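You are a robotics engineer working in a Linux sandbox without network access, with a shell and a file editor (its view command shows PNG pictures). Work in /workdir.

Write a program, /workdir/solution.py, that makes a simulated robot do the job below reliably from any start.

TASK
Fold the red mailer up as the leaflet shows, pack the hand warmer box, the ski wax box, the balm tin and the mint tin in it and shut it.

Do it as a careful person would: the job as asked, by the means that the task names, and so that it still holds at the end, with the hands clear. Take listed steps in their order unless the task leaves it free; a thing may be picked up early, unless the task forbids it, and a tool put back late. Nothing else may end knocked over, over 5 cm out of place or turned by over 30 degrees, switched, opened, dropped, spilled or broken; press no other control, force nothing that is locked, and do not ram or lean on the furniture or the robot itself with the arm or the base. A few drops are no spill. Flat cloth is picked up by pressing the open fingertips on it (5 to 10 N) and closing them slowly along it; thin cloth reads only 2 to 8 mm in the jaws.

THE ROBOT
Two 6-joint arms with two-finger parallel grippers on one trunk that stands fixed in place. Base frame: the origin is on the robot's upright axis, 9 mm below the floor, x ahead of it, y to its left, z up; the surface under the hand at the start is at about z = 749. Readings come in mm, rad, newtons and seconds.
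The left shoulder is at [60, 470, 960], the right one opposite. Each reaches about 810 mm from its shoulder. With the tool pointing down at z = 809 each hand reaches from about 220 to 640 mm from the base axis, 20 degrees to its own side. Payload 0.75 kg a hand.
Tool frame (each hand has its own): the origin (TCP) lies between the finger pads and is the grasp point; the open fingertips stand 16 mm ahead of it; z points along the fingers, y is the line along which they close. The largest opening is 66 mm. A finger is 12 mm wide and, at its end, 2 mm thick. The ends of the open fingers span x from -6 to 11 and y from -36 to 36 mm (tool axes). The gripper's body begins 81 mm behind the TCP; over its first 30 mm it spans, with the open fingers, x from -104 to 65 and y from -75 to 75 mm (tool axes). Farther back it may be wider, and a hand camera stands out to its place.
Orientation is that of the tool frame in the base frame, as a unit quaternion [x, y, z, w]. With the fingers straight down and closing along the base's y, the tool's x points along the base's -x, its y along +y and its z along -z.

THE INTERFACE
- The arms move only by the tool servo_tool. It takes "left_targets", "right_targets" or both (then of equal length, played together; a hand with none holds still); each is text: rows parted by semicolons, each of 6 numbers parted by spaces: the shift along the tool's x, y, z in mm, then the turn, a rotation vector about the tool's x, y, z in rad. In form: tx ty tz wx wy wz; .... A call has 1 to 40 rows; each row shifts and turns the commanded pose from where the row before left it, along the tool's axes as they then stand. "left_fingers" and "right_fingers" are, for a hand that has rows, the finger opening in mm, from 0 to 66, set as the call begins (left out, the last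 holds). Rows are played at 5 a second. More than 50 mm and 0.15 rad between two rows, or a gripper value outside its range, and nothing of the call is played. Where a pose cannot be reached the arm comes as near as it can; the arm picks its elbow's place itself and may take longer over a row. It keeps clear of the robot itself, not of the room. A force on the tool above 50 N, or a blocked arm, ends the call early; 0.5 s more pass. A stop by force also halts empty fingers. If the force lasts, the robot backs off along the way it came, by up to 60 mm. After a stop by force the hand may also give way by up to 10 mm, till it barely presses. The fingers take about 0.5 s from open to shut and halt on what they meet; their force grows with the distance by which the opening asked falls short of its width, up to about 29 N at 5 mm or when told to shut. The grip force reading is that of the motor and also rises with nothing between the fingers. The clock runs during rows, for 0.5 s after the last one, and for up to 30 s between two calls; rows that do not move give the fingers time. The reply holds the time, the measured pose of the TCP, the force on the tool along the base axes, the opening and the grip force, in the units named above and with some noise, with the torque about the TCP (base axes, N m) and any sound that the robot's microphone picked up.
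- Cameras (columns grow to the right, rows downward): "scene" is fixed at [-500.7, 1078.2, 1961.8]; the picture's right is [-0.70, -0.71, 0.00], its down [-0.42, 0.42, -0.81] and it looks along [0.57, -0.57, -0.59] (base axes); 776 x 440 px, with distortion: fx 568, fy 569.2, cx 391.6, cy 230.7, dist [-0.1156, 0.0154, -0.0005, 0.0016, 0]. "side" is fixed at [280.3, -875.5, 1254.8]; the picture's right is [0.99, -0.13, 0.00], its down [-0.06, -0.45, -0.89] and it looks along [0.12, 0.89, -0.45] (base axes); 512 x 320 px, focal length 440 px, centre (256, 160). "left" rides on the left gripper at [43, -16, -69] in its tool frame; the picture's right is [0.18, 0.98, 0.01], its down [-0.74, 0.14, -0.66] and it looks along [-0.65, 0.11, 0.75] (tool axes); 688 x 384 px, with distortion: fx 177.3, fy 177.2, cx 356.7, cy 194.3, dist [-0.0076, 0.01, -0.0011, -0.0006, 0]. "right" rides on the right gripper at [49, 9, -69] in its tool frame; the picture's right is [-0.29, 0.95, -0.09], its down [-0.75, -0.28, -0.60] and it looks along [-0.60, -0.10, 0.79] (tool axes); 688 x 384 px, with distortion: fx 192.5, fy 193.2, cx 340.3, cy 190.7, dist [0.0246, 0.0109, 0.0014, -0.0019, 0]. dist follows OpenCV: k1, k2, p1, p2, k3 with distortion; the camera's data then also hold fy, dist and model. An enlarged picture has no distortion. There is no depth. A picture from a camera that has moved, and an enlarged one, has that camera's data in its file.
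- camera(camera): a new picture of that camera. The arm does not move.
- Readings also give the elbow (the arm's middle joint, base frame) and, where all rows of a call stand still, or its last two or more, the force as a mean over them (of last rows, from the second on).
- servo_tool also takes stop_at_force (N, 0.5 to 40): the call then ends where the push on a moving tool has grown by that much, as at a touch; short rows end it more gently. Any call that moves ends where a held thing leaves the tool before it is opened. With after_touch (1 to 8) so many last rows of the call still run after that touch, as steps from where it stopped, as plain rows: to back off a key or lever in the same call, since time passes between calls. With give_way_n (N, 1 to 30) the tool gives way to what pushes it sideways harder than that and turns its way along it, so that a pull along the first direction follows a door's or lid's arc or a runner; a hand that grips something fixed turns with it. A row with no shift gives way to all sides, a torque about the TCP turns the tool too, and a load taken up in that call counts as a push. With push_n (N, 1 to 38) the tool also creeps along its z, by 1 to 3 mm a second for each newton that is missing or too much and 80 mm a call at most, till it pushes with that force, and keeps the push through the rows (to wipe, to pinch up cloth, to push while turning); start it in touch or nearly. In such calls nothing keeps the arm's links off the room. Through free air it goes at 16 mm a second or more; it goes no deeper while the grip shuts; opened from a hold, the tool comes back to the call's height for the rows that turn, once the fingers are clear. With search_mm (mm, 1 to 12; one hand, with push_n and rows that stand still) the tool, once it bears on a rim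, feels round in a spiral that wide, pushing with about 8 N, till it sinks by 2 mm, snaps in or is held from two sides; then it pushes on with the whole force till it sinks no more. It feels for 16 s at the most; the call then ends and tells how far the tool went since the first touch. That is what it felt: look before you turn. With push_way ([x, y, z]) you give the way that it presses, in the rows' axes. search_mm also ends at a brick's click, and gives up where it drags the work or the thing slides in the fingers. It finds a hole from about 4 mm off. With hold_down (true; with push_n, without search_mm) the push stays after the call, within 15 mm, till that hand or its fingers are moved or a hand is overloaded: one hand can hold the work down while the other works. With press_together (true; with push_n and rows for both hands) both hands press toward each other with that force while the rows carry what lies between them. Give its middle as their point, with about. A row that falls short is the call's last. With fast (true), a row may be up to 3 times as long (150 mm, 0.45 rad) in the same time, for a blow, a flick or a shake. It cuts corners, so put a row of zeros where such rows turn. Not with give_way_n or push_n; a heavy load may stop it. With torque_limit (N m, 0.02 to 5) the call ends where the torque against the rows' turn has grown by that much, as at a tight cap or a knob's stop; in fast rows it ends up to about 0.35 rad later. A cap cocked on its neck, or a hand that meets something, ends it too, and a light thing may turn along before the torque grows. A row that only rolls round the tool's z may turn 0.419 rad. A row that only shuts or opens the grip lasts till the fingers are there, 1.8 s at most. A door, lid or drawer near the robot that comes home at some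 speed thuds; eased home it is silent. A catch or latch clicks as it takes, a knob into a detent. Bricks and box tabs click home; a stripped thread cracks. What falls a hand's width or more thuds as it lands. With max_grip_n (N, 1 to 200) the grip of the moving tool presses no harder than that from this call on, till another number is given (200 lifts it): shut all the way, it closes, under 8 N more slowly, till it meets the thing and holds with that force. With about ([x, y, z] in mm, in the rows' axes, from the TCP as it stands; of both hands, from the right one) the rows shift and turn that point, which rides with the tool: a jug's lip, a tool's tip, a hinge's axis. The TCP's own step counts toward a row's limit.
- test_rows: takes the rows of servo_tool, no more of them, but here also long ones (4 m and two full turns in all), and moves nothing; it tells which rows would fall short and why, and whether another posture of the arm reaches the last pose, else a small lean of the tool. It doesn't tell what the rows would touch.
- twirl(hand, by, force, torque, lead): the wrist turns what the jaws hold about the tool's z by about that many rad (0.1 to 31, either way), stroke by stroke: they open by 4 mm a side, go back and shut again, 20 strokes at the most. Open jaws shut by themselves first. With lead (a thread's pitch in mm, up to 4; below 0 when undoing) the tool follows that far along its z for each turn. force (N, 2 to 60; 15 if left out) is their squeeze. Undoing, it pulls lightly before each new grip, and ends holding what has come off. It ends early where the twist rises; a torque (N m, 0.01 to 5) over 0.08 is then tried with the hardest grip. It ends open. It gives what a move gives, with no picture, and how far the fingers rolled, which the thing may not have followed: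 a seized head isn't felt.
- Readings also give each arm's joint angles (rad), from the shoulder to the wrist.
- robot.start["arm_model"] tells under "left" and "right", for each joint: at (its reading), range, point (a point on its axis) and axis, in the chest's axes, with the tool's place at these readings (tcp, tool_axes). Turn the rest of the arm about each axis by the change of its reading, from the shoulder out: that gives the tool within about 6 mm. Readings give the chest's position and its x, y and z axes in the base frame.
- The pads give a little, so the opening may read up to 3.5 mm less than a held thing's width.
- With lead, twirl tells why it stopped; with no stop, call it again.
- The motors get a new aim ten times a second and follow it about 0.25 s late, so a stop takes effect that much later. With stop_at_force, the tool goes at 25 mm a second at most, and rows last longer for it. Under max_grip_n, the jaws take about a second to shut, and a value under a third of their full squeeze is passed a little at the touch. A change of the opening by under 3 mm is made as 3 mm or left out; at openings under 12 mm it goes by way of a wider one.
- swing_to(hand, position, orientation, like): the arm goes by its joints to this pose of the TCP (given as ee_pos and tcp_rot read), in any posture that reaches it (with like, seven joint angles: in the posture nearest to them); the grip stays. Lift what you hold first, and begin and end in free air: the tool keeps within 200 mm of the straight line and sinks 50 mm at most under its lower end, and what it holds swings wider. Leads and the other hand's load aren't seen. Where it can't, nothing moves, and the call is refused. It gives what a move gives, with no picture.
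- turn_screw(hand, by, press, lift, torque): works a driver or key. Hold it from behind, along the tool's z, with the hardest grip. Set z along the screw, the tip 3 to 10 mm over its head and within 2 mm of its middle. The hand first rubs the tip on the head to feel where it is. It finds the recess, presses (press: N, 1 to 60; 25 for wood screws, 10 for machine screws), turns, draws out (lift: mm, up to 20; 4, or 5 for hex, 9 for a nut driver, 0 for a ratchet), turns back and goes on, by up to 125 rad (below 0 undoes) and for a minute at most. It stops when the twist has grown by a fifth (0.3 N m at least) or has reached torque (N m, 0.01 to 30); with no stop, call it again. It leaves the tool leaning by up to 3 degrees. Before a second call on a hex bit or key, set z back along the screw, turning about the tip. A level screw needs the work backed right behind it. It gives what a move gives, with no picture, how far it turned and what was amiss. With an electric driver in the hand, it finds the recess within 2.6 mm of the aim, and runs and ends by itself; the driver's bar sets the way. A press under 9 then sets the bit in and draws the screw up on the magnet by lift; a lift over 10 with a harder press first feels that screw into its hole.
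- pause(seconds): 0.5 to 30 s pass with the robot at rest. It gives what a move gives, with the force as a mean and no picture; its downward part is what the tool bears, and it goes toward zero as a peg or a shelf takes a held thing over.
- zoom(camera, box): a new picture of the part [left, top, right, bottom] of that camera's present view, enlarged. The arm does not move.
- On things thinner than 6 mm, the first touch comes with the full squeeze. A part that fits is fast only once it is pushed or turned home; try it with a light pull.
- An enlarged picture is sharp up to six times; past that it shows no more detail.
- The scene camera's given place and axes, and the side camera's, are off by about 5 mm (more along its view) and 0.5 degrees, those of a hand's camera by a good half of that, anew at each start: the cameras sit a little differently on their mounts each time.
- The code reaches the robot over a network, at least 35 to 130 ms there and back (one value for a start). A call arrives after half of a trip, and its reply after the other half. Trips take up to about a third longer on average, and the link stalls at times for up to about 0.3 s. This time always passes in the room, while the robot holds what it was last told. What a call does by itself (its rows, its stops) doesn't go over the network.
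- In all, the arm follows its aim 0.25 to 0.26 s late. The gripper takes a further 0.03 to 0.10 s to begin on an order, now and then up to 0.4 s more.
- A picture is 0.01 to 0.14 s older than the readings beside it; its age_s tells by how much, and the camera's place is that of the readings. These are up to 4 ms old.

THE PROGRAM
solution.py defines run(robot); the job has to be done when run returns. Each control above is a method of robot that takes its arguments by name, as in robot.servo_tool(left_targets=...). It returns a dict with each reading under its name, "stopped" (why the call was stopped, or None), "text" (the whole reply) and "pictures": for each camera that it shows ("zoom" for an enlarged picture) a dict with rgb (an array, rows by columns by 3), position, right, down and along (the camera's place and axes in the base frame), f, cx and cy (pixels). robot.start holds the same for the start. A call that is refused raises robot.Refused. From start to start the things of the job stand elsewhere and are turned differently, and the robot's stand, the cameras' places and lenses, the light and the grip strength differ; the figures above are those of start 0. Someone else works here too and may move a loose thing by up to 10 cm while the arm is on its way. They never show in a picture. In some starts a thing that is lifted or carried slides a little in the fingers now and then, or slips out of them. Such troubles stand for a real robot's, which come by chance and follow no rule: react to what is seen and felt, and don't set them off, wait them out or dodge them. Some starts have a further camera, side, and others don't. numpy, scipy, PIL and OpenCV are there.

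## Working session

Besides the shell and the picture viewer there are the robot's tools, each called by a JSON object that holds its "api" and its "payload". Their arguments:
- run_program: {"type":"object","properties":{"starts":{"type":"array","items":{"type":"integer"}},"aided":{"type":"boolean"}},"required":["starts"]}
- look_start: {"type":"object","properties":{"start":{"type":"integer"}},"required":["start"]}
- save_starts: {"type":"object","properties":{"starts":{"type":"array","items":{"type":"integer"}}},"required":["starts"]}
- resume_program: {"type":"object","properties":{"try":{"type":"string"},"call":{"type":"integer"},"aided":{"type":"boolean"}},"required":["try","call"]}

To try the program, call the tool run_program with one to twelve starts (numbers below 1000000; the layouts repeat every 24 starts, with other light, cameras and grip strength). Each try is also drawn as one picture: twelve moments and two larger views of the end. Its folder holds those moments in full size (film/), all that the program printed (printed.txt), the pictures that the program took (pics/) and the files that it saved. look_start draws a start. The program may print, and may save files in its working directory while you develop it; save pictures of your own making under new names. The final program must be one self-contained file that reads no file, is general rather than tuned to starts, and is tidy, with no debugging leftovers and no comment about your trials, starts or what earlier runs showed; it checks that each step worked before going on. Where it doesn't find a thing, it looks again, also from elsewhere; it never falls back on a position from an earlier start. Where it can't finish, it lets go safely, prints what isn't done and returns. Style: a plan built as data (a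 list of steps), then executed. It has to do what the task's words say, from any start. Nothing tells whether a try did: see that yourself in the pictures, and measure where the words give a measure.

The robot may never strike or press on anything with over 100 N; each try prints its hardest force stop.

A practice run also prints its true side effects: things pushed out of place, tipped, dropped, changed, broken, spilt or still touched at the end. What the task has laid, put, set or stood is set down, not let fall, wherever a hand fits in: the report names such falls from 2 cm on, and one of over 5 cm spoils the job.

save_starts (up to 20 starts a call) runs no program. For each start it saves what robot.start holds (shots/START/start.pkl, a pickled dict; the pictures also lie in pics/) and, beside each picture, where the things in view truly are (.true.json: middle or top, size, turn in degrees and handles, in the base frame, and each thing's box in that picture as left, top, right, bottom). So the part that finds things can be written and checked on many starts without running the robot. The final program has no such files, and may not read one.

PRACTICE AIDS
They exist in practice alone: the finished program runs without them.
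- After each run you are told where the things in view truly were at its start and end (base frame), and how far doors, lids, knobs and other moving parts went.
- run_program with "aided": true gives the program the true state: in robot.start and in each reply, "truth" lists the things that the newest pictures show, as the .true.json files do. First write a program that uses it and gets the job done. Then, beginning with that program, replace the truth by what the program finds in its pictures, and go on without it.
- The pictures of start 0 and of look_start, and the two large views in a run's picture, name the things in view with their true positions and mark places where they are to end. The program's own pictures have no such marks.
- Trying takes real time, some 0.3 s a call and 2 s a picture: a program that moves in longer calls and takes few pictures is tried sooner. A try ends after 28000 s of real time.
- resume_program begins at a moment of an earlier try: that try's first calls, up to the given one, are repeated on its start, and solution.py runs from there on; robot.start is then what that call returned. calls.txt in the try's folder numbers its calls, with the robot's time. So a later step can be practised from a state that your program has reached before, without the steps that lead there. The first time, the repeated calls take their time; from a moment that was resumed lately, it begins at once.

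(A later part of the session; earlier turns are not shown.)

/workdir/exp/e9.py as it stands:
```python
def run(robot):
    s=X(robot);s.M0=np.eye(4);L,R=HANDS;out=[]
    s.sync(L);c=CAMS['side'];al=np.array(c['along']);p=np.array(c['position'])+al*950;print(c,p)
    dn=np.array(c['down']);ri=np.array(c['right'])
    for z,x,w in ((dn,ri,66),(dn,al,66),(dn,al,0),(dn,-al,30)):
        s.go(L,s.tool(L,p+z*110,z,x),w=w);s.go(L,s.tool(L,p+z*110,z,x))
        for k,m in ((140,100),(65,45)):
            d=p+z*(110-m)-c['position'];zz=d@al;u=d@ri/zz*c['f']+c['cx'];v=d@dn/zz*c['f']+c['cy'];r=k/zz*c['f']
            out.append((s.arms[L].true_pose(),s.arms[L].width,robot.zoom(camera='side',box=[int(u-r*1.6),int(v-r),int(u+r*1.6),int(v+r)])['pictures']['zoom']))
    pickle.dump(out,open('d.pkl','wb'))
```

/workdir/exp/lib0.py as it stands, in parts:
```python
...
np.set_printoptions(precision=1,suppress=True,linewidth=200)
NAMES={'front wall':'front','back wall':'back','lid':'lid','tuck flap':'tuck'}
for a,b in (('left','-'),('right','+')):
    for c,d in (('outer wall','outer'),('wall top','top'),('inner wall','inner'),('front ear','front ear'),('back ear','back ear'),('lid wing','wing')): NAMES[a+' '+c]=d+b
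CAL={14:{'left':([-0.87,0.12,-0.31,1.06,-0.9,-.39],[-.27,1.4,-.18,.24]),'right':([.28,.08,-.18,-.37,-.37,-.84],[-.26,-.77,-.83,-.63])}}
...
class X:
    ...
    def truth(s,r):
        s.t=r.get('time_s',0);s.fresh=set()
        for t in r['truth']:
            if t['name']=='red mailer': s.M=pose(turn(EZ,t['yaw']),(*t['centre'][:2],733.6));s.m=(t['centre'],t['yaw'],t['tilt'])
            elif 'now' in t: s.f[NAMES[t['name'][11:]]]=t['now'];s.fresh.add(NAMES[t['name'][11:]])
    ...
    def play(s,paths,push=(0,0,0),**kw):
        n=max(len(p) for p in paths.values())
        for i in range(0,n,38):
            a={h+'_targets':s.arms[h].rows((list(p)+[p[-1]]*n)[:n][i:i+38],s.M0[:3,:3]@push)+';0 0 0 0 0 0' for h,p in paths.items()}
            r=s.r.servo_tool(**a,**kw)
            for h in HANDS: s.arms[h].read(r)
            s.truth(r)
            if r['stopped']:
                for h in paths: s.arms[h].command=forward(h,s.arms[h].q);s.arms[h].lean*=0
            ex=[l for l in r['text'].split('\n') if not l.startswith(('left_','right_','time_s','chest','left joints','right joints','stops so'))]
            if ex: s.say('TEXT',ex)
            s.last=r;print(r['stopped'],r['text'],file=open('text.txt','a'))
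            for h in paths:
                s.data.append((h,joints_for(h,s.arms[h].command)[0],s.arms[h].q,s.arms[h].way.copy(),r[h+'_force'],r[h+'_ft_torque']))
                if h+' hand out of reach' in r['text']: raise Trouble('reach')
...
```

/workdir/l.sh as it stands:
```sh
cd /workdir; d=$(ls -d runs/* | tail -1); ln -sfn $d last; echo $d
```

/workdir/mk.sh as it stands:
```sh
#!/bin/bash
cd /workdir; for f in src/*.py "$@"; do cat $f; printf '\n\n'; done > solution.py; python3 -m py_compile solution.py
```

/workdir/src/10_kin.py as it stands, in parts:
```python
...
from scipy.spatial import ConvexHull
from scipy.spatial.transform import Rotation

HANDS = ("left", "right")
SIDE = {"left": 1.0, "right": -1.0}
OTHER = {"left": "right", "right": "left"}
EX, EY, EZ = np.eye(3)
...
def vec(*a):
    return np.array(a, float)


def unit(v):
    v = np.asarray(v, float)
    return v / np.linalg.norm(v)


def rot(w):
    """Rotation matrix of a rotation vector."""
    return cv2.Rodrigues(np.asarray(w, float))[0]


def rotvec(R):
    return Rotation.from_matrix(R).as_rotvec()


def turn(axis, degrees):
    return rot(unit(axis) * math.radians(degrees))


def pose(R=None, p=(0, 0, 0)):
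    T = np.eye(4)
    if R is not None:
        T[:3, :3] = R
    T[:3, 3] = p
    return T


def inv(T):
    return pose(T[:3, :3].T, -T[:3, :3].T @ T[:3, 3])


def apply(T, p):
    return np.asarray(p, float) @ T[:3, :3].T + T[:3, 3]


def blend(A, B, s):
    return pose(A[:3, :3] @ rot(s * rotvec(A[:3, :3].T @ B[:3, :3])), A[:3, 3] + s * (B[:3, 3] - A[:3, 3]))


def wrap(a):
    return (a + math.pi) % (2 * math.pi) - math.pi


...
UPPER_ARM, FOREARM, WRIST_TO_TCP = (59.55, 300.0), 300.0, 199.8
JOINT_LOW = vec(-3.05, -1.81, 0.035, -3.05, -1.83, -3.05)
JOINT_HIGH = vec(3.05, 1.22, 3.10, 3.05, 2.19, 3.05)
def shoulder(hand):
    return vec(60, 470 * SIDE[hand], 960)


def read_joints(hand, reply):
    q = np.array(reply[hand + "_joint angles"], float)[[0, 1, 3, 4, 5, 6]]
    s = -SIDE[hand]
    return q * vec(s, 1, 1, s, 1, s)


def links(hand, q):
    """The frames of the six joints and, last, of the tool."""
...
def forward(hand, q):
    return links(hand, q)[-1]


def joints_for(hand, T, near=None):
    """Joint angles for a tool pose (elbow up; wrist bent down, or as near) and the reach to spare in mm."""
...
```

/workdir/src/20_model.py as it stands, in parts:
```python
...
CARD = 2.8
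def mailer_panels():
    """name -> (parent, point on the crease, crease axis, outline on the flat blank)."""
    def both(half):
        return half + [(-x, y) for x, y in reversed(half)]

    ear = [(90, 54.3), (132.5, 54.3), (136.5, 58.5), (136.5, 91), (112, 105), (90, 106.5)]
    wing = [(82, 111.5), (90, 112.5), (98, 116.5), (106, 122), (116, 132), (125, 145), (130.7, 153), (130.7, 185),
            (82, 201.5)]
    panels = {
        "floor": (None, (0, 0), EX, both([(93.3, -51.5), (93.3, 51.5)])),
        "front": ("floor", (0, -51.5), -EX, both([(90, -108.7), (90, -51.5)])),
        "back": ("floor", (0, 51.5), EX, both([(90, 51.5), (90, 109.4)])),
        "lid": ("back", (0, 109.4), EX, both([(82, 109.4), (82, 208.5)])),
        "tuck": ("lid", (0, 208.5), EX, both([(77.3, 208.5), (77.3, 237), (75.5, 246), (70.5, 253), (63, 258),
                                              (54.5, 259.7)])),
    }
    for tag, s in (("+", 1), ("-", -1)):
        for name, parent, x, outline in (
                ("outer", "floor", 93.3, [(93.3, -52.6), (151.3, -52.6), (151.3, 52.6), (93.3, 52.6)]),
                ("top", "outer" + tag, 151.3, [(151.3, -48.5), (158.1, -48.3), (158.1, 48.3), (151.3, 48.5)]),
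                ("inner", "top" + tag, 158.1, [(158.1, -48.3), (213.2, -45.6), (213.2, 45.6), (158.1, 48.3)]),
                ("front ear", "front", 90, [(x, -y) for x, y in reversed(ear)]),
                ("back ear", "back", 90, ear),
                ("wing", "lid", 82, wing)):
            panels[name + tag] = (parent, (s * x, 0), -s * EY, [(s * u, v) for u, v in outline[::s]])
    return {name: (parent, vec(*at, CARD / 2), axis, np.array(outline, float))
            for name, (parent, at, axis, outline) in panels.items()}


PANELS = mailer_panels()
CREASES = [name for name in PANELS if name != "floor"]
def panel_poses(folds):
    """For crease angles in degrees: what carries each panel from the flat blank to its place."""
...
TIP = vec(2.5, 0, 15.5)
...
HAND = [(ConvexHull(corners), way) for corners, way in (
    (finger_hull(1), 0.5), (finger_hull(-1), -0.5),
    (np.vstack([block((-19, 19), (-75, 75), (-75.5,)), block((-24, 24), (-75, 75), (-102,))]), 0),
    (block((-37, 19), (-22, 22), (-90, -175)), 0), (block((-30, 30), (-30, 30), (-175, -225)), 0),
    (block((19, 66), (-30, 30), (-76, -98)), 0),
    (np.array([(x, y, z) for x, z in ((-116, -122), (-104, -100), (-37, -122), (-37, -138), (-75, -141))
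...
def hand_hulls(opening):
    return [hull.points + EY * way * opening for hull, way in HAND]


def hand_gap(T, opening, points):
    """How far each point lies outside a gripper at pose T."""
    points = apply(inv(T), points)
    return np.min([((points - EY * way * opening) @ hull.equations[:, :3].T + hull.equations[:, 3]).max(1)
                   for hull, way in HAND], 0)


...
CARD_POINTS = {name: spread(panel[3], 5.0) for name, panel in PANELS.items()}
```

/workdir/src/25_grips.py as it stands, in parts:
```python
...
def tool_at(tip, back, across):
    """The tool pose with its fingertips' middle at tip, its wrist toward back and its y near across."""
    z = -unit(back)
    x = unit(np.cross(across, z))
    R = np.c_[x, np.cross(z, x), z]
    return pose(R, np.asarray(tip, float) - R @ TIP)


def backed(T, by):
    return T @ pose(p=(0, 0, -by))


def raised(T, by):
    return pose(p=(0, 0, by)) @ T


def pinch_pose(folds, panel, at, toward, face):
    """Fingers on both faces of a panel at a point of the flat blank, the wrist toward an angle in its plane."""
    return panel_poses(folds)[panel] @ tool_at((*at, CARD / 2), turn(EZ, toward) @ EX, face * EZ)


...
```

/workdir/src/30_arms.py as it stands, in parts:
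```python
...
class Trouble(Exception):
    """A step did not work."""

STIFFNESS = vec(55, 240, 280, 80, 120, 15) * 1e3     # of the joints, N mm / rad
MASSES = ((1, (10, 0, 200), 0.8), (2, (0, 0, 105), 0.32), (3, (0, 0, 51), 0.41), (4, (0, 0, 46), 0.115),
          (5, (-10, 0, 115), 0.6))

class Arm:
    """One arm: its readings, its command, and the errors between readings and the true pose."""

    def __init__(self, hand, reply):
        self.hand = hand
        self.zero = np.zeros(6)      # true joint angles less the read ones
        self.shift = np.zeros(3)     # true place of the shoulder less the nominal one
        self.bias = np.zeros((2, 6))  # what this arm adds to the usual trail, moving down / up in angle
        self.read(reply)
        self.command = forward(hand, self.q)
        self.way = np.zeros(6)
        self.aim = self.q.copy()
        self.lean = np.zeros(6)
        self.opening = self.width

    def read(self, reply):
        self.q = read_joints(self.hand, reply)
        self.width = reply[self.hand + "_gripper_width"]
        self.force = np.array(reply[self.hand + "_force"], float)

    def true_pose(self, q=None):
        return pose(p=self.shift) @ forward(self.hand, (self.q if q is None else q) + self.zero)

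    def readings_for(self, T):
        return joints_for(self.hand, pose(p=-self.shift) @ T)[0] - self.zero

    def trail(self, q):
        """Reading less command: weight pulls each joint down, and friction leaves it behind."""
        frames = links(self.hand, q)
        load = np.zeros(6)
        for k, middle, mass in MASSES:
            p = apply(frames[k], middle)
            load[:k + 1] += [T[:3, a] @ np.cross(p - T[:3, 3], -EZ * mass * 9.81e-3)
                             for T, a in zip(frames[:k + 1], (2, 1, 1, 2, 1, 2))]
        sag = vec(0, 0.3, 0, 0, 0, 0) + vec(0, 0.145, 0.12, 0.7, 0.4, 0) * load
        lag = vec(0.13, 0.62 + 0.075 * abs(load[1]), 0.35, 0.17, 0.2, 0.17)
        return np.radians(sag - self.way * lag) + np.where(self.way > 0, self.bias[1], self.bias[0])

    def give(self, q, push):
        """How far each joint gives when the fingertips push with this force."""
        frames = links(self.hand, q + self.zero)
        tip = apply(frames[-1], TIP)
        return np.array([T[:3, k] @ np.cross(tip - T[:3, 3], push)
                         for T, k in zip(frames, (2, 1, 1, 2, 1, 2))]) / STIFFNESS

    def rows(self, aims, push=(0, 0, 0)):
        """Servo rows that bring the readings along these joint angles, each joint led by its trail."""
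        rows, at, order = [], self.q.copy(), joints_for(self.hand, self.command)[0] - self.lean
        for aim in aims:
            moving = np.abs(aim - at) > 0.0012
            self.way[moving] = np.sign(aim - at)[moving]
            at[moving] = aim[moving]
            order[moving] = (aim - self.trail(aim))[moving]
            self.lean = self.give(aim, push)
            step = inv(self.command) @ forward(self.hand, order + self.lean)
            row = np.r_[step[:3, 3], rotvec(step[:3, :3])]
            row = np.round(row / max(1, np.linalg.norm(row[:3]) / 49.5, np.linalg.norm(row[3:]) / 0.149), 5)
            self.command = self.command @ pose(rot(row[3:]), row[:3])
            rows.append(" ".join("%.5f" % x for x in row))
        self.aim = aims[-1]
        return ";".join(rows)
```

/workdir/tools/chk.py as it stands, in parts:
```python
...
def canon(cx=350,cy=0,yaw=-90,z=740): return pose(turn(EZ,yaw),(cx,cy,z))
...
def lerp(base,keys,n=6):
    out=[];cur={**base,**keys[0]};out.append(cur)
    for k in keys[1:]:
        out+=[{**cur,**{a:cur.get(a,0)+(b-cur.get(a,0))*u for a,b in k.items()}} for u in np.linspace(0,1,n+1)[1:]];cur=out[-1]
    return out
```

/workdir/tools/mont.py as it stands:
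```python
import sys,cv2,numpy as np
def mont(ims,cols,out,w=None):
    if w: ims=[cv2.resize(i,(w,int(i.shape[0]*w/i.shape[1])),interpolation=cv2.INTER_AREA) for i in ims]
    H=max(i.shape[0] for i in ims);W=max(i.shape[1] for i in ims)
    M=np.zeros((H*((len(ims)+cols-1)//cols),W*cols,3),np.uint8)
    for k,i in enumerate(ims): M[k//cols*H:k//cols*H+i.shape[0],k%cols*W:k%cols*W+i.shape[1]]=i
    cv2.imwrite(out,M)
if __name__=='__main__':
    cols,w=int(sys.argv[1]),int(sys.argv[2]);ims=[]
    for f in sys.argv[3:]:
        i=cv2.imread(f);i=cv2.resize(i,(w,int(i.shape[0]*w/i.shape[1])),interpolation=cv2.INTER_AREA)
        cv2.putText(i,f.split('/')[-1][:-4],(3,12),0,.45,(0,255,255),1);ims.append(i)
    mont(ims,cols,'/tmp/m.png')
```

View /tmp/m.png

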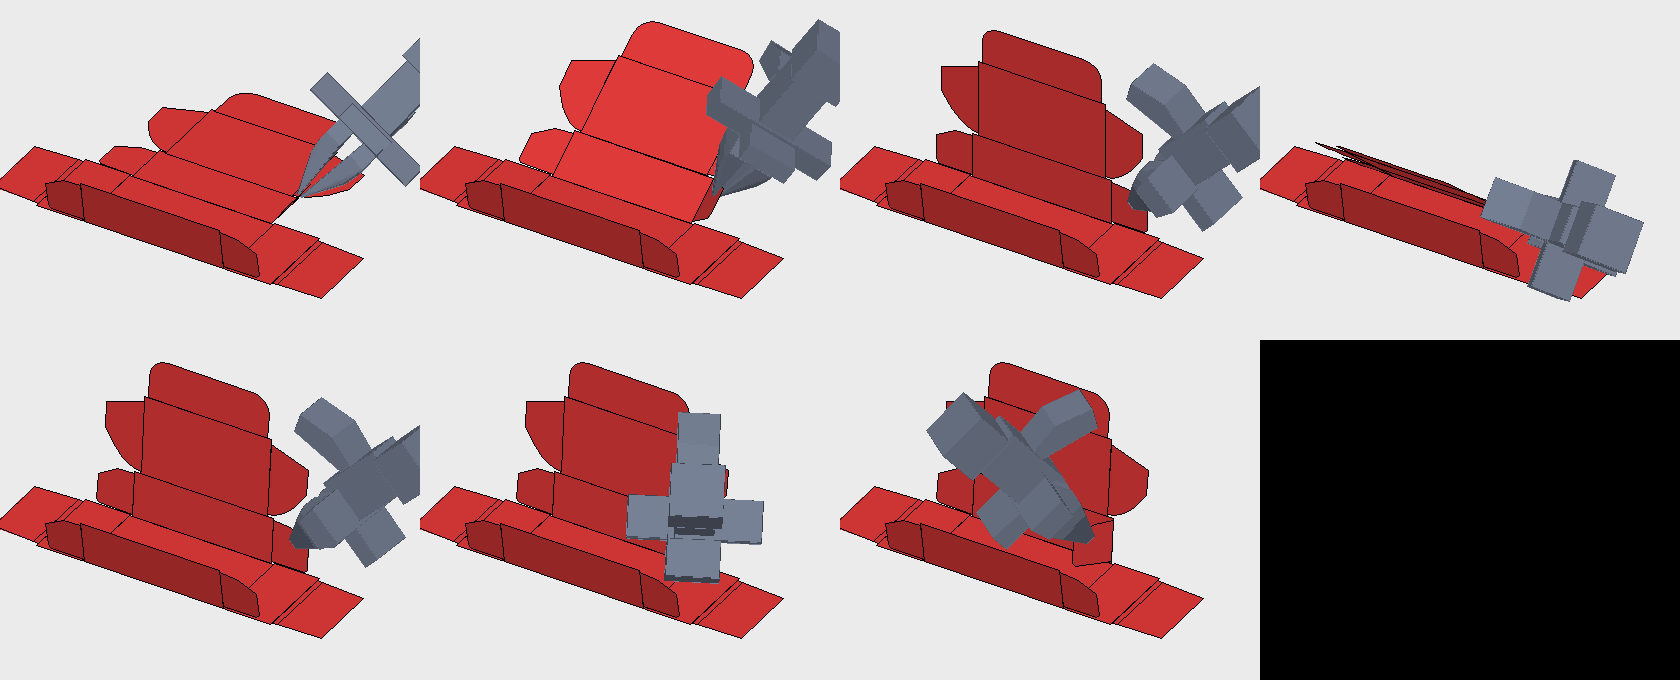

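```bash
cd /workdir && cp -r src src_old && python3 - <<'E'
s=open('src/30_arms.py').read()
i=s.index('class Arm:')
s=s[:i]+'''class Arm:
    """One arm: its readings, its command, and the errors between its readings and its true pose."""

    def __init__(self, hand, reply):
        self.hand = hand
        self.zero = np.zeros(6)      # true joint angles less the read ones
        self.shift = np.zeros(3)     # true place of the shoulder less the nominal one
        self.way = np.zeros(6)       # the way that each joint moved last
        self.read(reply)
        self.rest_here()

    def read(self, reply):
        self.q = read_joints(self.hand, reply)
        self.width = reply[self.hand + "_gripper_width"]
        self.force = np.array(reply[self.hand + "_force"], float)

    def rest_here(self):
        self.aim, self.passed, self.order = self.q.copy(), self.q.copy(), self.q.copy()
        self.command = forward(self.hand, self.q)

    def true_pose(self, q=None):
        return pose(p=self.shift) @ forward(self.hand, (self.q if q is None else q) + self.zero)

    def readings_for(self, T, near):
        q, spare = joints_for(self.hand, pose(p=-self.shift) @ T, near + self.zero)
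        return q - self.zero, spare

    def trail(self, q):
        """Reading less command: weight pulls each joint down, and friction leaves it behind."""
        frames = links(self.hand, q)
        load = np.zeros(6)
        for k, middle, mass in MASSES:
            p = apply(frames[k], middle)
            load[:k + 1] += [T[:3, a] @ np.cross(p - T[:3, 3], -EZ * mass * 9.81e-3)
                             for T, a in zip(frames[:k + 1], JOINT_AXES)]
        sag = vec(0, 0.3, 0, 0, 0, 0) + vec(0, 0.145, 0.12, 0.7, 0.4, 0) * load
        lag = vec(0.13, 0.62 + 0.075 * abs(load[1]), 0.35, 0.17, 0.2, 0.17)
        return np.radians(sag - self.way * lag)

    def give(self, q, push):
        """How far each joint gives when the fingertips push with this force."""
        frames = links(self.hand, q + self.zero)
        tip = apply(frames[-1], TIP)
        return np.array([T[:3, a] @ np.cross(tip - T[:3, 3], push) for T, a in zip(frames, JOINT_AXES)]) / STIFFNESS

    def lead(self, aim):
        """The joint command that brings the readings to aim."""
        moving = np.abs(aim - self.passed) > 0.0012
        self.way[moving] = np.sign(aim - self.passed)[moving]
        self.passed[moving] = aim[moving]
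        self.order[moving] = (aim - self.trail(aim))[moving]
        self.aim = aim
        return self.order

    def rows(self, aims, push):
        rows = []
        for aim in aims:
            step = inv(self.command) @ forward(self.hand, self.lead(aim) + self.give(aim, push))
            row = np.r_[step[:3, 3], rotvec(step[:3, :3])]
            row = np.round(row / max(1, np.linalg.norm(row[:3]) / 49.5, np.linalg.norm(row[3:]) / 0.149), 5)
            self.command = self.command @ pose(rot(row[3:]), row[:3])
            rows.append(" ".join("%.5f" % x for x in row))
        return ";".join(rows)

    def follow(self, poses, q):
        """The readings along poses from posture q on, and the least room (degrees) left to the arm's limits."""
        path, room = [], 90.0
        for T in poses:
            q, spare = self.readings_for(T, q)
            path.append(q)
            room = min(room, (spare - 3) / 1.5, np.degrees(np.minimum(q - JOINT_LOW, JOINT_HIGH - q)).min(),
                       math.degrees(abs(q[4])) * 1.2 - 6)
        return path, room

    def postures(self, poses):
        """For each wrist posture at the first pose: the room left along the poses, and the joint angles."""
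        q = self.readings_for(poses[0], self.aim)[0]
        starts = [np.r_[q[:3], wrap(a)] for a in (q[3:], q[3:] * (1, -1, 1) + (math.pi, 0, math.pi))]
        return [(self.follow(poses, q)[1], q) for q in starts]
'''
s=s.replace("STIFFNESS =","JOINT_AXES = (2, 1, 1, 2, 1, 2)\nSTIFFNESS =")
open('src/30_arms.py','w').write(s)
E
cat > src/35_rig.py <<'E'
def tip_of(T):
    return apply(T, TIP)


def slide(A, B, s):
    """A pose between two tool poses, with the fingertips on the straight line."""
    R = blend(A, B, s)[:3, :3]
    return pose(R, tip_of(A) * (1 - s) + tip_of(B) * s - R @ TIP)


def steps_between(A, B, step, swivel):
    return max(1, math.ceil(max(np.linalg.norm(tip_of(A) - tip_of(B)) / step,
                                np.linalg.norm(rotvec(A[:3, :3].T @ B[:3, :3])) / swivel)))


def filled(poses, step=25.0, swivel=0.2):
    out = [poses[0]]
    for A, B in zip(poses, poses[1:]):
        n = steps_between(A, B, step, swivel)
        out += [slide(A, B, (k + 1) / n) for k in range(n)]
    return out


class Rig:
    """Both arms, and what is known of the things that they have to keep clear of."""

    def __init__(self, robot):
        self.robot = robot
        self.arms = {hand: Arm(hand, robot.start) for hand in HANDS}
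        self.table = 750.0           # height of the table top
        self.box = None              # pose of the mailer
        self.folds = dict.fromkeys(CREASES, 0.0)
        self.things = np.zeros((0, 3))
        self.heard = ""
        self.random = np.random.default_rng(0)

    def take(self, reply):
        for arm in self.arms.values():
            arm.read(reply)
        self.heard += reply["text"]

    def card_points(self, folds=None, without=()):
        poses = panel_poses(folds or self.folds)
        return np.vstack([apply(self.box @ poses[name], CARD_POINTS[name]) for name in PANELS if name not in without])

    def arm_line(self, hand, q):
        frames = links(hand, q + self.arms[hand].zero)
        return np.vstack([np.linspace(frames[2][:3, 3], frames[4][:3, 3], 8),
                          apply(frames[-1], [(0, 0, -165), (0, 0, -130)])])

    def clearance(self, hand, q, opening, points, other=True):
        """The least gap between this arm and the table, the robot's platform, the other arm and some points."""
        T, line = self.arms[hand].true_pose(q), self.arm_line(hand, q)
        corners = apply(T, np.vstack(hand_hulls(opening)))
        gaps = [corners[:, 2].min() - self.table, np.maximum(corners[:, 0] - 170, corners[:, 2] - 840).min()]
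        near = points[np.linalg.norm(points - line[-1], axis=1) < 190]
        if len(near):
            gaps += [hand_gap(T, opening, near).min() - CARD / 2, cdist(line[:8], points[::5]).min() - 40]
        if other:
            arm = self.arms[OTHER[hand]]
            U, theirs = arm.true_pose(), self.arm_line(arm.hand, arm.q)
            gaps.append(cdist(line, theirs).min() - 75)
            if gaps[-1] < 220:
                gaps += [hand_gap(T, opening, theirs).min() - 38, hand_gap(U, arm.width, line).min() - 38,
                         hand_gap(T, opening, apply(U, hand_points(arm.width))).min()]
        return min(gaps)

    def swing(self, hand, aim):
        arm = self.arms[hand]
        order = arm.lead(aim)
        T, s = forward(hand, order), -SIDE[hand]
        try:
            reply = self.robot.swing_to(hand=hand, position=T[:3, 3].tolist(),
                                        orientation=Rotation.from_matrix(T[:3, :3]).as_quat().tolist(),
                                        like=np.insert(order * vec(s, 1, 1, s, 1, s), 2, 0).tolist())
        except self.robot.Refused as refusal:
            arm.lead(arm.q.copy())
            raise Trouble("the %s arm cannot swing there: %s" % (hand, refusal))
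        arm.command = T
        self.take(reply)
        if reply["stopped"]:
            arm.rest_here()
            raise Trouble("the %s arm was stopped: %s" % (hand, reply["stopped"]))

    def travel(self, hand, goal, opening=None):
        """Swing through free air to these joint angles, by a detour where the direct way is not clear."""
        arm = self.arms[hand]
        start, width = arm.aim, max(arm.width, opening or 0)
        points = self.things if self.box is None else np.vstack([self.card_points()[::2], self.things])
        ends = [self.clearance(hand, q, width, points) for q in (start, goal)]

        def length(a, b):
            return np.linalg.norm((a - b) * vec(450, 450, 350, 200, 200, 100))

        def is_clear(route):
            for a, b in zip(route, route[1:]):
                low = min(forward(hand, q)[2, 3] for q in (a, b)) - 40
                for q in self.random.permutation(np.linspace(a, b, 2 + int(length(a, b) / 18))):
                    need = min([22] + [gap - 3 + 0.15 * length(q, end) for gap, end in zip(ends, (start, goal))])
                    if forward(hand, q)[2, 3] < low or self.clearance(hand, q, width, points) < need:
                        return False
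            return True

        def drawn_in(q, by):
            wrist = links(hand, q)[4][:3, 3] + by
            return np.r_[joints_for(hand, pose(p=wrist + WRIST_TO_TCP * EZ))[0][:3], q[3:]]

        routes = [[start, goal]]
        for k in range(240):
            by = [(self.random.normal(size=3) * 0.45 + (-0.2, 0.5 * SIDE[hand], 0.8)) * (40 + k) for _ in range(2)]
            between = start + (goal - start) * self.random.uniform(size=6)
            vias = [drawn_in(between, by[0])] if k % 2 else [drawn_in(start, by[0]), drawn_in(goal, by[k % 4 // 2])]
            if all(((q > JOINT_LOW + 0.03) & (q < JOINT_HIGH - 0.03)).all() and q[2] > 0.4 for q in vias):
                routes.append([start, *vias, goal])
        routes.sort(key=lambda route: sum(60 + length(a, b) for a, b in zip(route, route[1:])))
        route = next(filter(is_clear, routes), None)
        if route is None:
            raise Trouble("the %s arm has no clear way" % hand)
        for q in route[1:]:
            self.swing(hand, q)
        if opening is not None and abs(opening - arm.width) > 1.5:
            self.grip(hand, opening)

    def play(self, aims, push=(0, 0, 0), **options):
        """Servo along joint angles, for one hand or both."""
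        for k in range(0, len(next(iter(aims.values()))), 39):
            rows = {hand + "_targets": self.arms[hand].rows(path[k:k + 39] + path[k:k + 39][-1:], push)
                    for hand, path in aims.items()}
            reply = self.robot.servo_tool(**rows, **options)
            self.take(reply)
            if reply["stopped"] or "out of reach" in reply["text"]:
                for hand in aims:
                    self.arms[hand].rest_here()
                raise Trouble("a move was cut short: %s" % (reply["stopped"] or "out of reach"))

    def move(self, poses, step=20.0, swivel=0.13, opening=None, **options):
        """Lead the fingertips through poses (hand -> list; lists of one length), step mm at most in each row."""
        ways = {hand: [self.arms[hand].true_pose(self.arms[hand].aim)] + list(way) for hand, way in poses.items()}
        aims = {hand: [self.arms[hand].aim] for hand in ways}
        for k in range(1, len(next(iter(ways.values())))):
            n = max(steps_between(way[k - 1], way[k], step, swivel) for way in ways.values())
            for hand, way in ways.items():
                path, room = self.arms[hand].follow([slide(way[k - 1], way[k], (i + 1) / n) for i in range(n)],
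                                                    aims[hand][-1])
                if room < 0:
                    raise Trouble("the %s arm cannot follow the move" % hand)
                aims[hand] += path
        if opening is not None:
            options.update({hand + "_fingers": float(np.clip(opening, 0, 66)) for hand in ways})
        self.play({hand: path[1:] for hand, path in aims.items()}, **options)

    def grip(self, hand, opening, force=200, push=(0, 0, 0)):
        self.play({hand: [self.arms[hand].aim]}, push, max_grip_n=force, **{hand + "_fingers": opening})

    def choose(self, choices):
        """Of (hand, poses, anything), the one that suits its arm best: that choice and the joint angles to begin in."""
        best = (0, None, None)
        for choice in choices:
            arm, poses = self.arms[choice[0]], filled(choice[1])
            for room, q in arm.postures(poses):
                if room > 0:
                    corners = np.vstack([apply(T, np.vstack(hand_hulls(66)[2:])) for T in poses])
                    room = min(room, np.maximum(corners[:, 0] - 178, corners[:, 2] - 845).min() / 1.5)
                merit = min(room, 18) * (1 - 0.012 * np.abs(q - arm.aim).sum())
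                if merit > best[0]:
                    best = (merit, choice, q)
        if best[1] is None:
            raise Trouble("neither posture of the arm can do this")
        return best[1:]
E
cat >> src/20_model.py <<'E'
HAND_EDGES = [np.vstack([np.linspace(a, b, 2 + int(np.linalg.norm(a - b) / 25))
                         for a, b in hull.points[hull.simplices[:, :2]]] + [hull.points]) for hull, _ in HAND]


def hand_points(opening):
    return np.vstack([points + EY * way * opening for points, (_, way) in zip(HAND_EDGES, HAND)])
E
sed -i 's/^from scipy.spatial.transform/from scipy.spatial.distance import cdist\nfrom scipy.spatial.transform/' src/10_kin.py
cat > exp/dev.py <<'E'
import pickle,traceback
from PIL import Image
np.set_printoptions(precision=1,suppress=True,linewidth=200)
NAMES={'front wall':'front','back wall':'back','lid':'lid','tuck flap':'tuck'}
for a,b in (('left','-'),('right','+')):
    for c,d in (('outer wall','outer'),('wall top','top'),('inner wall','inner'),('front ear','front ear'),('back ear','back ear'),('lid wing','wing')): NAMES[a+' '+c]=d+b
CAL={'left':([-0.87,0.12,-0.31,1.06,-0.9,-.39],[-.27,1.4,-.18,.24]),'right':([.28,.08,-.18,-.37,-.37,-.84],[-.26,-.77,-.83,-.63])}
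CAMS={'scene': {'position': [157.3, 726.9, 1506.8], 'right': [-0.9119, -0.4105, 0.0], 'down': [-0.2776, 0.6168, -0.7365], 'along': [0.3023, -0.6716, -0.6764], 'f': 508.4, 'cx': 386.0, 'cy': 214.2}, 'side': {'position': [-41.3, 1223.5, 1169.7], 'right': [-0.9194, -0.3933, 0.0], 'down': [-0.0932, 0.2179, -0.9715], 'along': [0.3821, -0.8932, -0.237], 'f': 439.6, 'cx': 256.0, 'cy': 160.0}}
def short(k): return k.replace('front ear','fe').replace('back ear','be').replace('outer','o').replace('inner','i').replace('top','t').replace('wing','w').replace('front','F').replace('back','B')
class X(Rig):
    def __init__(s,robot,folds={}):
        Rig.__init__(s,robot);s.folds.update(folds);s.table=733.6;s.log=open('log.txt','w',buffering=1);s.take(robot.start);s.n=0
        for h in HANDS:
            dq,b=CAL[h];a=s.arms[h];a.zero=np.radians(dq);a.zero[0]+=np.radians(b[3])
            a.shift=np.array(b[:3])+(turn(EZ,b[3])-np.eye(3))@(shoulder(h)-vec(357,6,733))
    def sync(s):
        for h in HANDS: s.swing(h,s.arms[h].q-vec(0,.004,0,0,0,0))
    def take(s,r):
        Rig.take(s,r);s.t=r.get('time_s',0);s.fresh=set();s.last=r;s.items=getattr(s,'items',{})
        for t in r.get('truth',[]):
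            if t['name']=='red mailer': s.tbox=pose(turn(EZ,t['yaw']),(*t['centre'][:2],733.6));s.m=(t['centre'],t['yaw'],t['tilt'])
            elif 'now' in t: s.folds[NAMES[t['name'][11:]]]=t['now'];s.fresh.add(NAMES[t['name'][11:]])
            else: s.items[t['name']]=t
        if s.box is None: s.box=s.tbox
        ex=[l for l in r['text'].split('\n') if not l.startswith(('left_','right_','time_s','chest','left joints','right joints','stops so'))]
        if ex: s.say('TEXT',str(ex)[:300])
    def look(s,*a): s.box=s.tbox
    def say(s,*a): print(*a,file=s.log)
    def show(s,tag,h=None):
        o=''
        if h: a=s.arms[h];p=tip_of(inv(s.box)@a.true_pose());o='%s e%s w%.1f'%(h[0],p-tip_of(inv(s.box)@a.true_pose(a.aim)),a.width)
        s.say(tag,int(s.t),o,'M %.0f %.0f %.0f y%.0f t%.0f'%(*s.m[0],*s.m[1:]),' '.join('%s=%.0f'%(short(k),v) for k,v in s.folds.items() if abs(v)>=2 and k in s.fresh))
    def snap(s,p=(0,0,50),r=170,cams=('scene',)):
        for cam in cams:
            s.n+=1
            if cam in HANDS: Image.fromarray(s.robot.camera(camera=cam)['pictures'][cam]['rgb']).save('s_%02d.png'%s.n);continue
            c=CAMS[cam];d=apply(s.box,p)-c['position'];z=d@c['along'];u=d@c['right']/z*c['f']+c['cx'];v=d@c['down']/z*c['f']+c['cy'];k=r/z*c['f']
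            Image.fromarray(s.robot.zoom(camera=cam,box=[max(0,int(u-k)),max(0,int(v-k*.6)),int(u+k),int(v+k*.6)])['pictures']['zoom']['rgb']).save('s_%02d.png'%s.n)
    def home(s,h):
        T=tool_at((330,SIDE[h]*330,s.table+200),(0,SIDE[h]*.2,1),(0.3*SIDE[h],1,0))
        s.travel(h,s.arms[h].readings_for(T,vec(0,0,1.5,0,1.5,0))[0])
E
cat > exp/ops.py <<'E'
def crank(s,hands,hinge,d,Lp,top=42,press=12):
    d=vec(*d,0);hinge=vec(*hinge,0);w=min(66,Lp+10);s.look()
    def T(face,a,h,w):
        t=math.radians(a);back=d*math.sin(t)+EZ*math.cos(t);across=d*math.cos(t)-EZ*math.sin(t)
        return s.box@tool_at(hinge+d*3+EZ*(CARD+h+2*max(0,math.sin(t)))-across*w/2,back,across*face)
    (h,_,face),q=s.choose([(h,[T(f,-2.2,25,w),T(f,-2.2,0,w),T(f,top,0,w)],f) for h in hands for f in (1,-1)])
    P=(0,0,-press)
    s.travel(h,q,w);s.move({h:[T(face,-2.2,8,w)]});s.move({h:[T(face,-2.2,0,w)]},step=3)
    s.move({h:[T(face,-2.2,0,w)]},push=P)
    s.move({h:[T(face,-2.2,0,w)]*3},push=P,opening=0,max_grip_n=9);s.show('shut',h)
    w=s.arms[h].width
    s.move({h:[T(face,a,0,w) for a in np.linspace(5,top,7)]},push=P);s.show('top',h)
    s.move({h:[T(face,top,0,w)]*3},opening=66)
    s.move({h:[T(face,top,10,w),T(face,20,45,w)]});s.show('up',h)
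def stages(folds,keys,step=8):
    out=[{**folds,**keys[0]}]
    for k in keys[1:]:
        a=out[-1];n=max(1,math.ceil(max(abs(v-a[c]) for c,v in k.items())/step))
        out+=[{**a,**{c:a[c]+(v-a[c])*(i+1)/n for c,v in k.items()}} for i in range(n)]
    return out
def pinch(s,hands,panel,at,toward,keys,back,low=None,faces=(1,-1),to=None,out=40,w=24):
    "keys: list of fold dicts; back: folds at release; low: (at, angle) for a low approach"
    s.look();F=stages(s.folds,keys);G=stages(F[-1],[{},back]);A=s.box;B=A if to is None else to
    def way(face):
        T=pinch_pose(s.folds,panel,at,toward,face)
        if low: U=pinch_pose(F[0],panel,at,toward,face);T=pose(p=tip_of(pinch_pose(s.folds,panel,low,toward,face))-tip_of(U))@U
        P=[A@backed(T,out),A@T]+[blend(A,B,i/(len(F)-1))@pinch_pose(f,panel,at,toward,face) for i,f in enumerate(F)]+[B@pinch_pose(f,panel,at,toward,face) for f in G]
        return P+[backed(P[-1],out)]
    (h,P,face),q=s.choose([(h,way(f),f) for h in hands for f in faces]);s.say(panel,h,face,np.degrees(q))
    s.travel(h,q,w);s.move({h:P[1:2]},step=8);s.show('at',h)
    s.move({h:P[2:3]*3},opening=0,max_grip_n=200);s.show('shut',h)
    s.move({h:P[3:2+len(F)]});s.show('fold',h);s.snap()
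    s.move({h:P[2+len(F):-1]});s.grip(h,w);s.move({h:P[-1:]},step=12);s.show('free',h)
def place(x,y,yaw): return pose(turn(EZ,yaw),(x,y,733.6))
E
cat > /tmp/a.py <<'E'
exec(open('/workdir/tools/chk.py').read())
import pickle
st=pickle.load(open('/workdir/shots/0/start.pkl','rb'))
arms={h:Arm(h,st) for h in HANDS}
def room(h,M,P):
    P=[M@T for T in P];c=np.vstack([apply(T,np.vstack(hand_hulls(66)[2:])) for T in P])
    return min(max(r for r,q in arms[h].postures(P)),np.maximum(c[:,0]-178,c[:,2]-845).min()/1.5)
def table(name,h,Ps,yaws=(-130,-110,-90,-70)):
    print(name,' cols: yaw',yaws,'x cy (-80,0,80)')
    for cx in (320,360,400,440): print(cx,' | '.join(' '.join('%3.0f'%max(room(h,canon(cx,cy,y),P) for P in Ps) for cy in (-80,0,80)) for y in yaws))
E
cp /tmp/a.py tools/room.py; cat >> /tmp/a.py <<'E'
E='back ear+';at=(117,87)
F=lerp({'front':80},[{E:55,'back':0},{E:45,'back':35},{E:0,'back':90},{'back':138}],3)
table('back wall','right',[[pinch_pose(f,E,at,45,face) for f in F] for face in (1,-1)])
F=lerp({'front':80},[{E:0,'back':85},{E:130}],10)
table('back ear','right',[[pinch_pose(f,E,at,45,face) for f in F] for face in (1,-1)])
E='front ear+';F=lerp({'front':80},[{E:0,'back':85},{E:135}],10)
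table('front ear','right',[[pinch_pose(f,E,(122,-85),-75,face) for f in F] for face in (1,-1)])
E
python3 /tmp/a.py
```

```text
back wall  cols: yaw (-130, -110, -90, -70) x cy (-80,0,80)
320 -36 -36 -36 | -17 -17 -79 |  -1 -62 -65 | -52 -48 -73
360 -17 -17 -96 |  -1 -68 -79 | -61 -60 -62 | -45 -64 -94
400  -9  -9  -9 |  -5 -69 -80 | -57 -57 -59 | -62 -87 -116
440  -3 -84 -99 | -64 -69 -80 | -52 -52 -76 | -86 -110 -138
back ear  cols: yaw (-130, -110, -90, -70) x cy (-80,0,80)
320 -16 -16 -33 |   7   7 -18 |  18  11 -10 |  11   2   1
360   9  -7 -42 |  21   9 -28 |  13   6 -11 |   7  -2  -0
400  10 -16 -54 |  16   3 -38 |   9   1 -22 |   2  -2 -10
440   6 -20 -66 |  11 -10 -51 |   5  -4 -34 |  -3   2 -18
front ear  cols: yaw (-130, -110, -90, -70) x cy (-80,0,80)
320  -3  -3  -3 |  -3  -3  -3 |  -1  -1  -1 |  19  23  14
360  -3  -3  -6 |  -1  -1  -1 |  11  18   9 |  24  25   8
400   4   4 -14 |  15  15  -6 |  16  21  -2 |  29  21  -6
440  24  12 -27 |  18  15 -20 |  21  15 -15 |  27  14 -15
```

```bash
cd /workdir && cat > /tmp/a.py <<'E'
exec(open('/workdir/tools/room.py').read())
np.set_printoptions(precision=0)
E='back ear+';at=(117,87)
F=lerp({'front':80},[{E:55,'back':0},{E:45,'back':35},{E:0,'back':90},{'back':138}],2)
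for M in ((360,0,-110),):
  P=[canon(*M)@pinch_pose(f,E,at,45,1) for f in F]
  print(np.degrees(arms['right'].follow(P,arms['right'].postures(P)[0][1])[0]))
for keys in ([{E:55,'back':0},{E:25,'back':40},{E:0,'back':90}],[{E:0,'back':55},{'back':138}]):
  F=lerp({'front':80},keys,5)
  table(str(keys),'right',[[pinch_pose(f,E,at,45,face) for f in F] for face in (1,-1)])
E
python3 /tmp/a.py
```

```text
[[  24.   55.   76.   53.   78.    3.]
 [  27.   43.   92.   52.   60.   -8.]
 [  32.   34.  104.   54.   41.  -20.]
 [  35.   28.  120.   93.   26.  -87.]
 [  38.   27.  126.  120.   26. -147.]
 [  51.   28.  133.  185.   30. -214.]
 [  63.   37.  133.  213.   53. -244.]]
[{'back ear+': 55, 'back': 0}, {'back ear+': 25, 'back': 40}, {'back ear+': 0, 'back': 90}]  cols: yaw (-130, -110, -90, -70) x cy (-80,0,80)
320  -0  -0  -1 |  14  18  15 |  10   3 -15 | -17 -42 -73
360   9   2 -25 |  20  16  10 |   2 -15 -30 | -38 -64 -94
400   4  -3 -20 |  14  10   1 | -15 -27 -53 | -62 -87 -116
440  11   6 -11 |   7   1 -15 | -33 -51 -76 | -86 -110 -138
[{'back ear+': 0, 'back': 55}, {'back': 138}]  cols: yaw (-130, -110, -90, -70) x cy (-80,0,80)
320 -36 -36 -36 | -17 -17 -17 |  16  16  16 |  11   3 -15
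360 -17 -17 -17 |  -1  -1  -1 |  21  17  10 |   2 -15 -30
400  -9  -9  -9 |  11  11  10 |  15  11   3 | -15 -28 -52
440  -1  -1  -1 |  24  18   7 |   8   2 -15 | -33 -52 -75
```

```bash
cd /workdir && cat > exp/f1.py <<'E'
def run(robot):
    s=X(robot);L,R=HANDS;s.sync();s.home(L)
    pinch(s,[R],'front',(45,-78),-90,[{'front':82},{'front':125}],{'front':85},to=place(345,-40,-108))
    crank(s,[R],(90,73),(-1,0),46.5)
    E='back ear+'
    pinch(s,[R],E,(117,87),45,[{E:60,'back':0},{E:30,'back':40},{E:0,'back':95}],{'back':60,E:10},low=(122,85))
    s.snap()
E
./mk.sh exp/dev.py exp/ops.py exp/f1.py
cat > v.sh <<'E'
cd /workdir; ./l.sh; cat last/log.txt | cut -c1-260; python3 tools/mont.py ${1:-3} ${2:-512} last/s_*.png
E
chmod +x v.sh
```

```text
(no output)
```

{"api": "resume_program", "payload": {"try": "021_start14", "call": 118, "aided": true}}

```text
start 14: the program ran to its end; ended at 426 s after 34 calls; force stops 0; side effects: none; picture: runs/026_start14/film.png
truly, at the start (base frame, mm): red mailer middle [357.0, 6.0, 735.0], turned -93.0 degrees; hand warmer box middle [453.0, -316.0, 741.0], turned -24.0 degrees; red mailer inside top [361.0, 6.0, 736.0], turned -93.0 degrees; ski wax box middle [340.0, -300.0, 742.0], turned 87.0 degrees; balm tin middle [326.0, 293.0, 742.0], turned -116.0 degrees; mint tin middle [445.0, 304.0, 742.0], turned -64.0 degrees; red mailer left wall top middle [364.0, 161.0, 735.0], turned to -0.0 degrees (shut 90.0, open 0.0); red mailer left outer wall middle [363.0, 128.0, 735.0], turned to -0.0 degrees (shut 90.0, open 0.0); red mailer left inner wall middle [366.0, 192.0, 735.0], turned to -0.0 degrees (shut 90.0, open 0.0); red mailer left back ear middle [441.0, 115.0, 735.0], turned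 to 0.0 degrees (shut 90.0, open 0.0); red mailer left front ear middle [283.0, 122.0, 735.0], turned to -0.0 degrees (shut 90.0, open 0.0); red mailer left lid wing middle [521.0, 102.0, 735.0], turned to 0.0 degrees (shut 90.0, open 0.0); red mailer back wall middle [438.0, 2.0, 735.0], turned to -0.0 degrees (shut 90.0, open 0.0); red mailer front wall middle [277.0, 10.0, 735.0], turned to 0.0 degrees (shut 90.0, open 0.0); red mailer lid middle [516.0, -1.0, 735.0], turned to -0.0 degrees (shut 90.0, open 0.0); red mailer right front ear middle [273.0, -103.0, 735.0], turned to -0.0 degrees (shut 90.0, open 0.0)
truly, at the end (base frame, mm): red mailer middle [354.0, -24.0, 735.0], turned -109.0 degrees; hand warmer box middle [453.0, -316.0, 741.0], turned -24.0 degrees; red mailer inside top [358.0, -25.0, 736.0], turned -109.0 degrees; ski wax box middle [340.0, -300.0, 742.0], turned 87.0 degrees; balm tin middle [326.0, 293.0, 742.0], turned -116.0 degrees; mint tin middle [445.0, 304.0, 742.0], turned -64.0 degrees; red mailer right back ear middle [384.0, -152.0, 756.0], turned to 11.0 degrees (shut 90.0, open 0.0); red mailer right lid wing middle [446.0, -164.0, 807.0], turned to 0.2 degrees (shut 90.0, open 0.0); red mailer right inner wall middle [295.0, -200.0, 741.0], turned to 10.8 degrees (shut 90.0, open 0.0); red mailer right wall top middle [305.0, -170.0, 735.0], turned to -0.0 degrees (shut 90.0, open 0.0); red mailer right outer wall middle [315.0, -140.0, 735.0], turned to 0.5 degrees (shut 90.0, open 0.0); red mailer right front ear middle [263.0, -111.0, 762.0], turned to -1.4 degrees (shut 90.0, open 0.0); red mailer lid middle [479.0, -66.0, 806.0], turned to 0.0 degrees (shut 90.0, open 0.0); red mailer back wall middle [424.0, -47.0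, 754.0], turned to 41.6 degrees (shut 90.0, open 0.0); red mailer tuck flap middle [533.0, -84.0, 856.0], turned to -0.0 degrees (shut 90.0, open 0.0); red mailer front wall middle [300.0, -5.0, 763.0], turned to 77.7 degrees (shut 90.0, open 0.0)
truly, parts that move: red mailer left wall top turns from 90 (shut) to 0 (open) degrees: -0 at the start, -0 to -0 on the way, 0 at the end; red mailer left outer wall turns from 90 (shut) to 0 (open) degrees: -0 at the start, -0 to 0.1 on the way, 0.1 at the end; red mailer left inner wall turns from 90 (shut) to 0 (open) degrees: -0 at the start, -0 to -0 on the way, -0 at the end; red mailer left back ear turns from 90 (shut) to 0 (open) degrees: 0 at the start, 0 to 0.8 on the way, 0.8 at the end; red mailer left front ear turns from 90 (shut) to 0 (open) degrees: -0 at the start, -1.4 to -0 on the way, -1.4 at the end; red mailer left lid wing turns from 90 (shut) to 0 (open) degrees: 0 at the start, 0 to 0 on the way, 0 at the end; red mailer back wall turns from 90 (shut) to 0 (open) degrees: -0 at the start, -0 to 92.4 on the way, 41.6 at the end; red mailer front wall turns from 90 (shut) to 0 (open) degrees: 0 at the start, 0 to 124.2 on the way, 77.7 at the end
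```

```bash
cd /workdir && ./v.sh
```

```text
runs/026_start14
front right -1 [ 64.2  29.1  98.2 -13.6  47.8 -21.3]
at 376 r e[ 1.   0.  -0.7] w23.7 M 353 -23 735 y-85 t0 F=78 i+=11
shut 377 r e[0.2 0.4 0.1] w1.8 M 354 -23 735 y-85 t0 F=82 i+=11
fold 380 r e[ 0.2 -0.2  0. ] w1.8 M 347 -40 735 y-108 t0 F=124 i+=11
free 387 r e[-0.1 -0.5 -2.1] w23.7 M 347 -40 735 y-108 t0 F=78 i+=11
shut 401 r e[-2.1  0.6  0. ] w48.1 M 347 -41 735 y-108 t0 F=78 i+=11
top 403 r e[ 0.   0.9 -1. ] w43.9 M 349 -39 735 y-108 t0 F=78 i+=11 be+=45
up 406 r e[2.3 0.8 0.2] w66.0 M 350 -33 735 y-108 t0 F=78 i+=11 be+=18
back ear+ right 1 [17.8 53.4 76.2 44.9 84.5  4.9]
at 412 r e[-0.8  0.6  0. ] w24.2 M 350 -31 735 y-108 t0 F=78 i+=11 be+=18
shut 414 r e[-4.2  0.3  5.3] w2.5 M 358 -19 735 y-110 t0 F=78 i+=11 be+=53
fold 419 r e[-2.  -0.3  1.9] w1.8 M 357 -22 736 y-110 t1 F=78 B=92 i+=11 be+=-3
free 425 r e[-1.9  1.5  0. ] w23.7 M 354 -24 735 y-109 t0 F=78 B=42 i+=11 be+=11
```

```bash
cd /workdir
cat >> exp/ops.py <<'E'
def hold(s,h,at,back,across,press=8,w=60):
    s.look()
    def T(f,z): return s.box@tool_at((*at,CARD+z+5.6*math.hypot(*unit(back)[:2])),back,vec(*across)*f)
    (h,_,f),q=s.choose([(h,[T(f,30),T(f,0)],f) for f in (1,-1)])
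    s.travel(h,q,w);s.move({h:[T(f,8)]});s.move({h:[T(f,0)]},step=3);s.move({h:[T(f,0)]},push=(0,0,-press));s.show('hold',h)
def lift(s,h,by=40):
    a=s.arms[h];s.move({h:[raised(a.true_pose(a.aim),by)]},step=12);s.show('lift',h)
E
cat > exp/f2.py <<'E'
def run(robot):
    s=X(robot);L,R=HANDS;s.sync()
    E='back ear+'
    pinch(s,[R],E,(117,87),45,[{E:10,'back':58},{E:0,'back':80},{'back':140}],{'back':80},low=(117,87),to=place(355,-10,-90))
    crank(s,[L],(-158.1,25),(1,0),55.1)
    hold(s,L,(-135,0),(-.5,0,1),(0,1,0))
    pinch(s,[R],E,(117,87),45,[{E:5},{E:30,'back':85},{E:130}],{E:85,'back':80})
    E='front ear+'
    pinch(s,[R],E,(120,-85),-70,[{E:5},{E:30,'front':85},{E:135}],{E:85,'front':80})
    lift(s,L);s.snap()
E
./mk.sh exp/dev.py exp/ops.py exp/f2.py; tail -1 last/calls.txt | cut -c1-80
```

```text
152 425.5 s zoom
```

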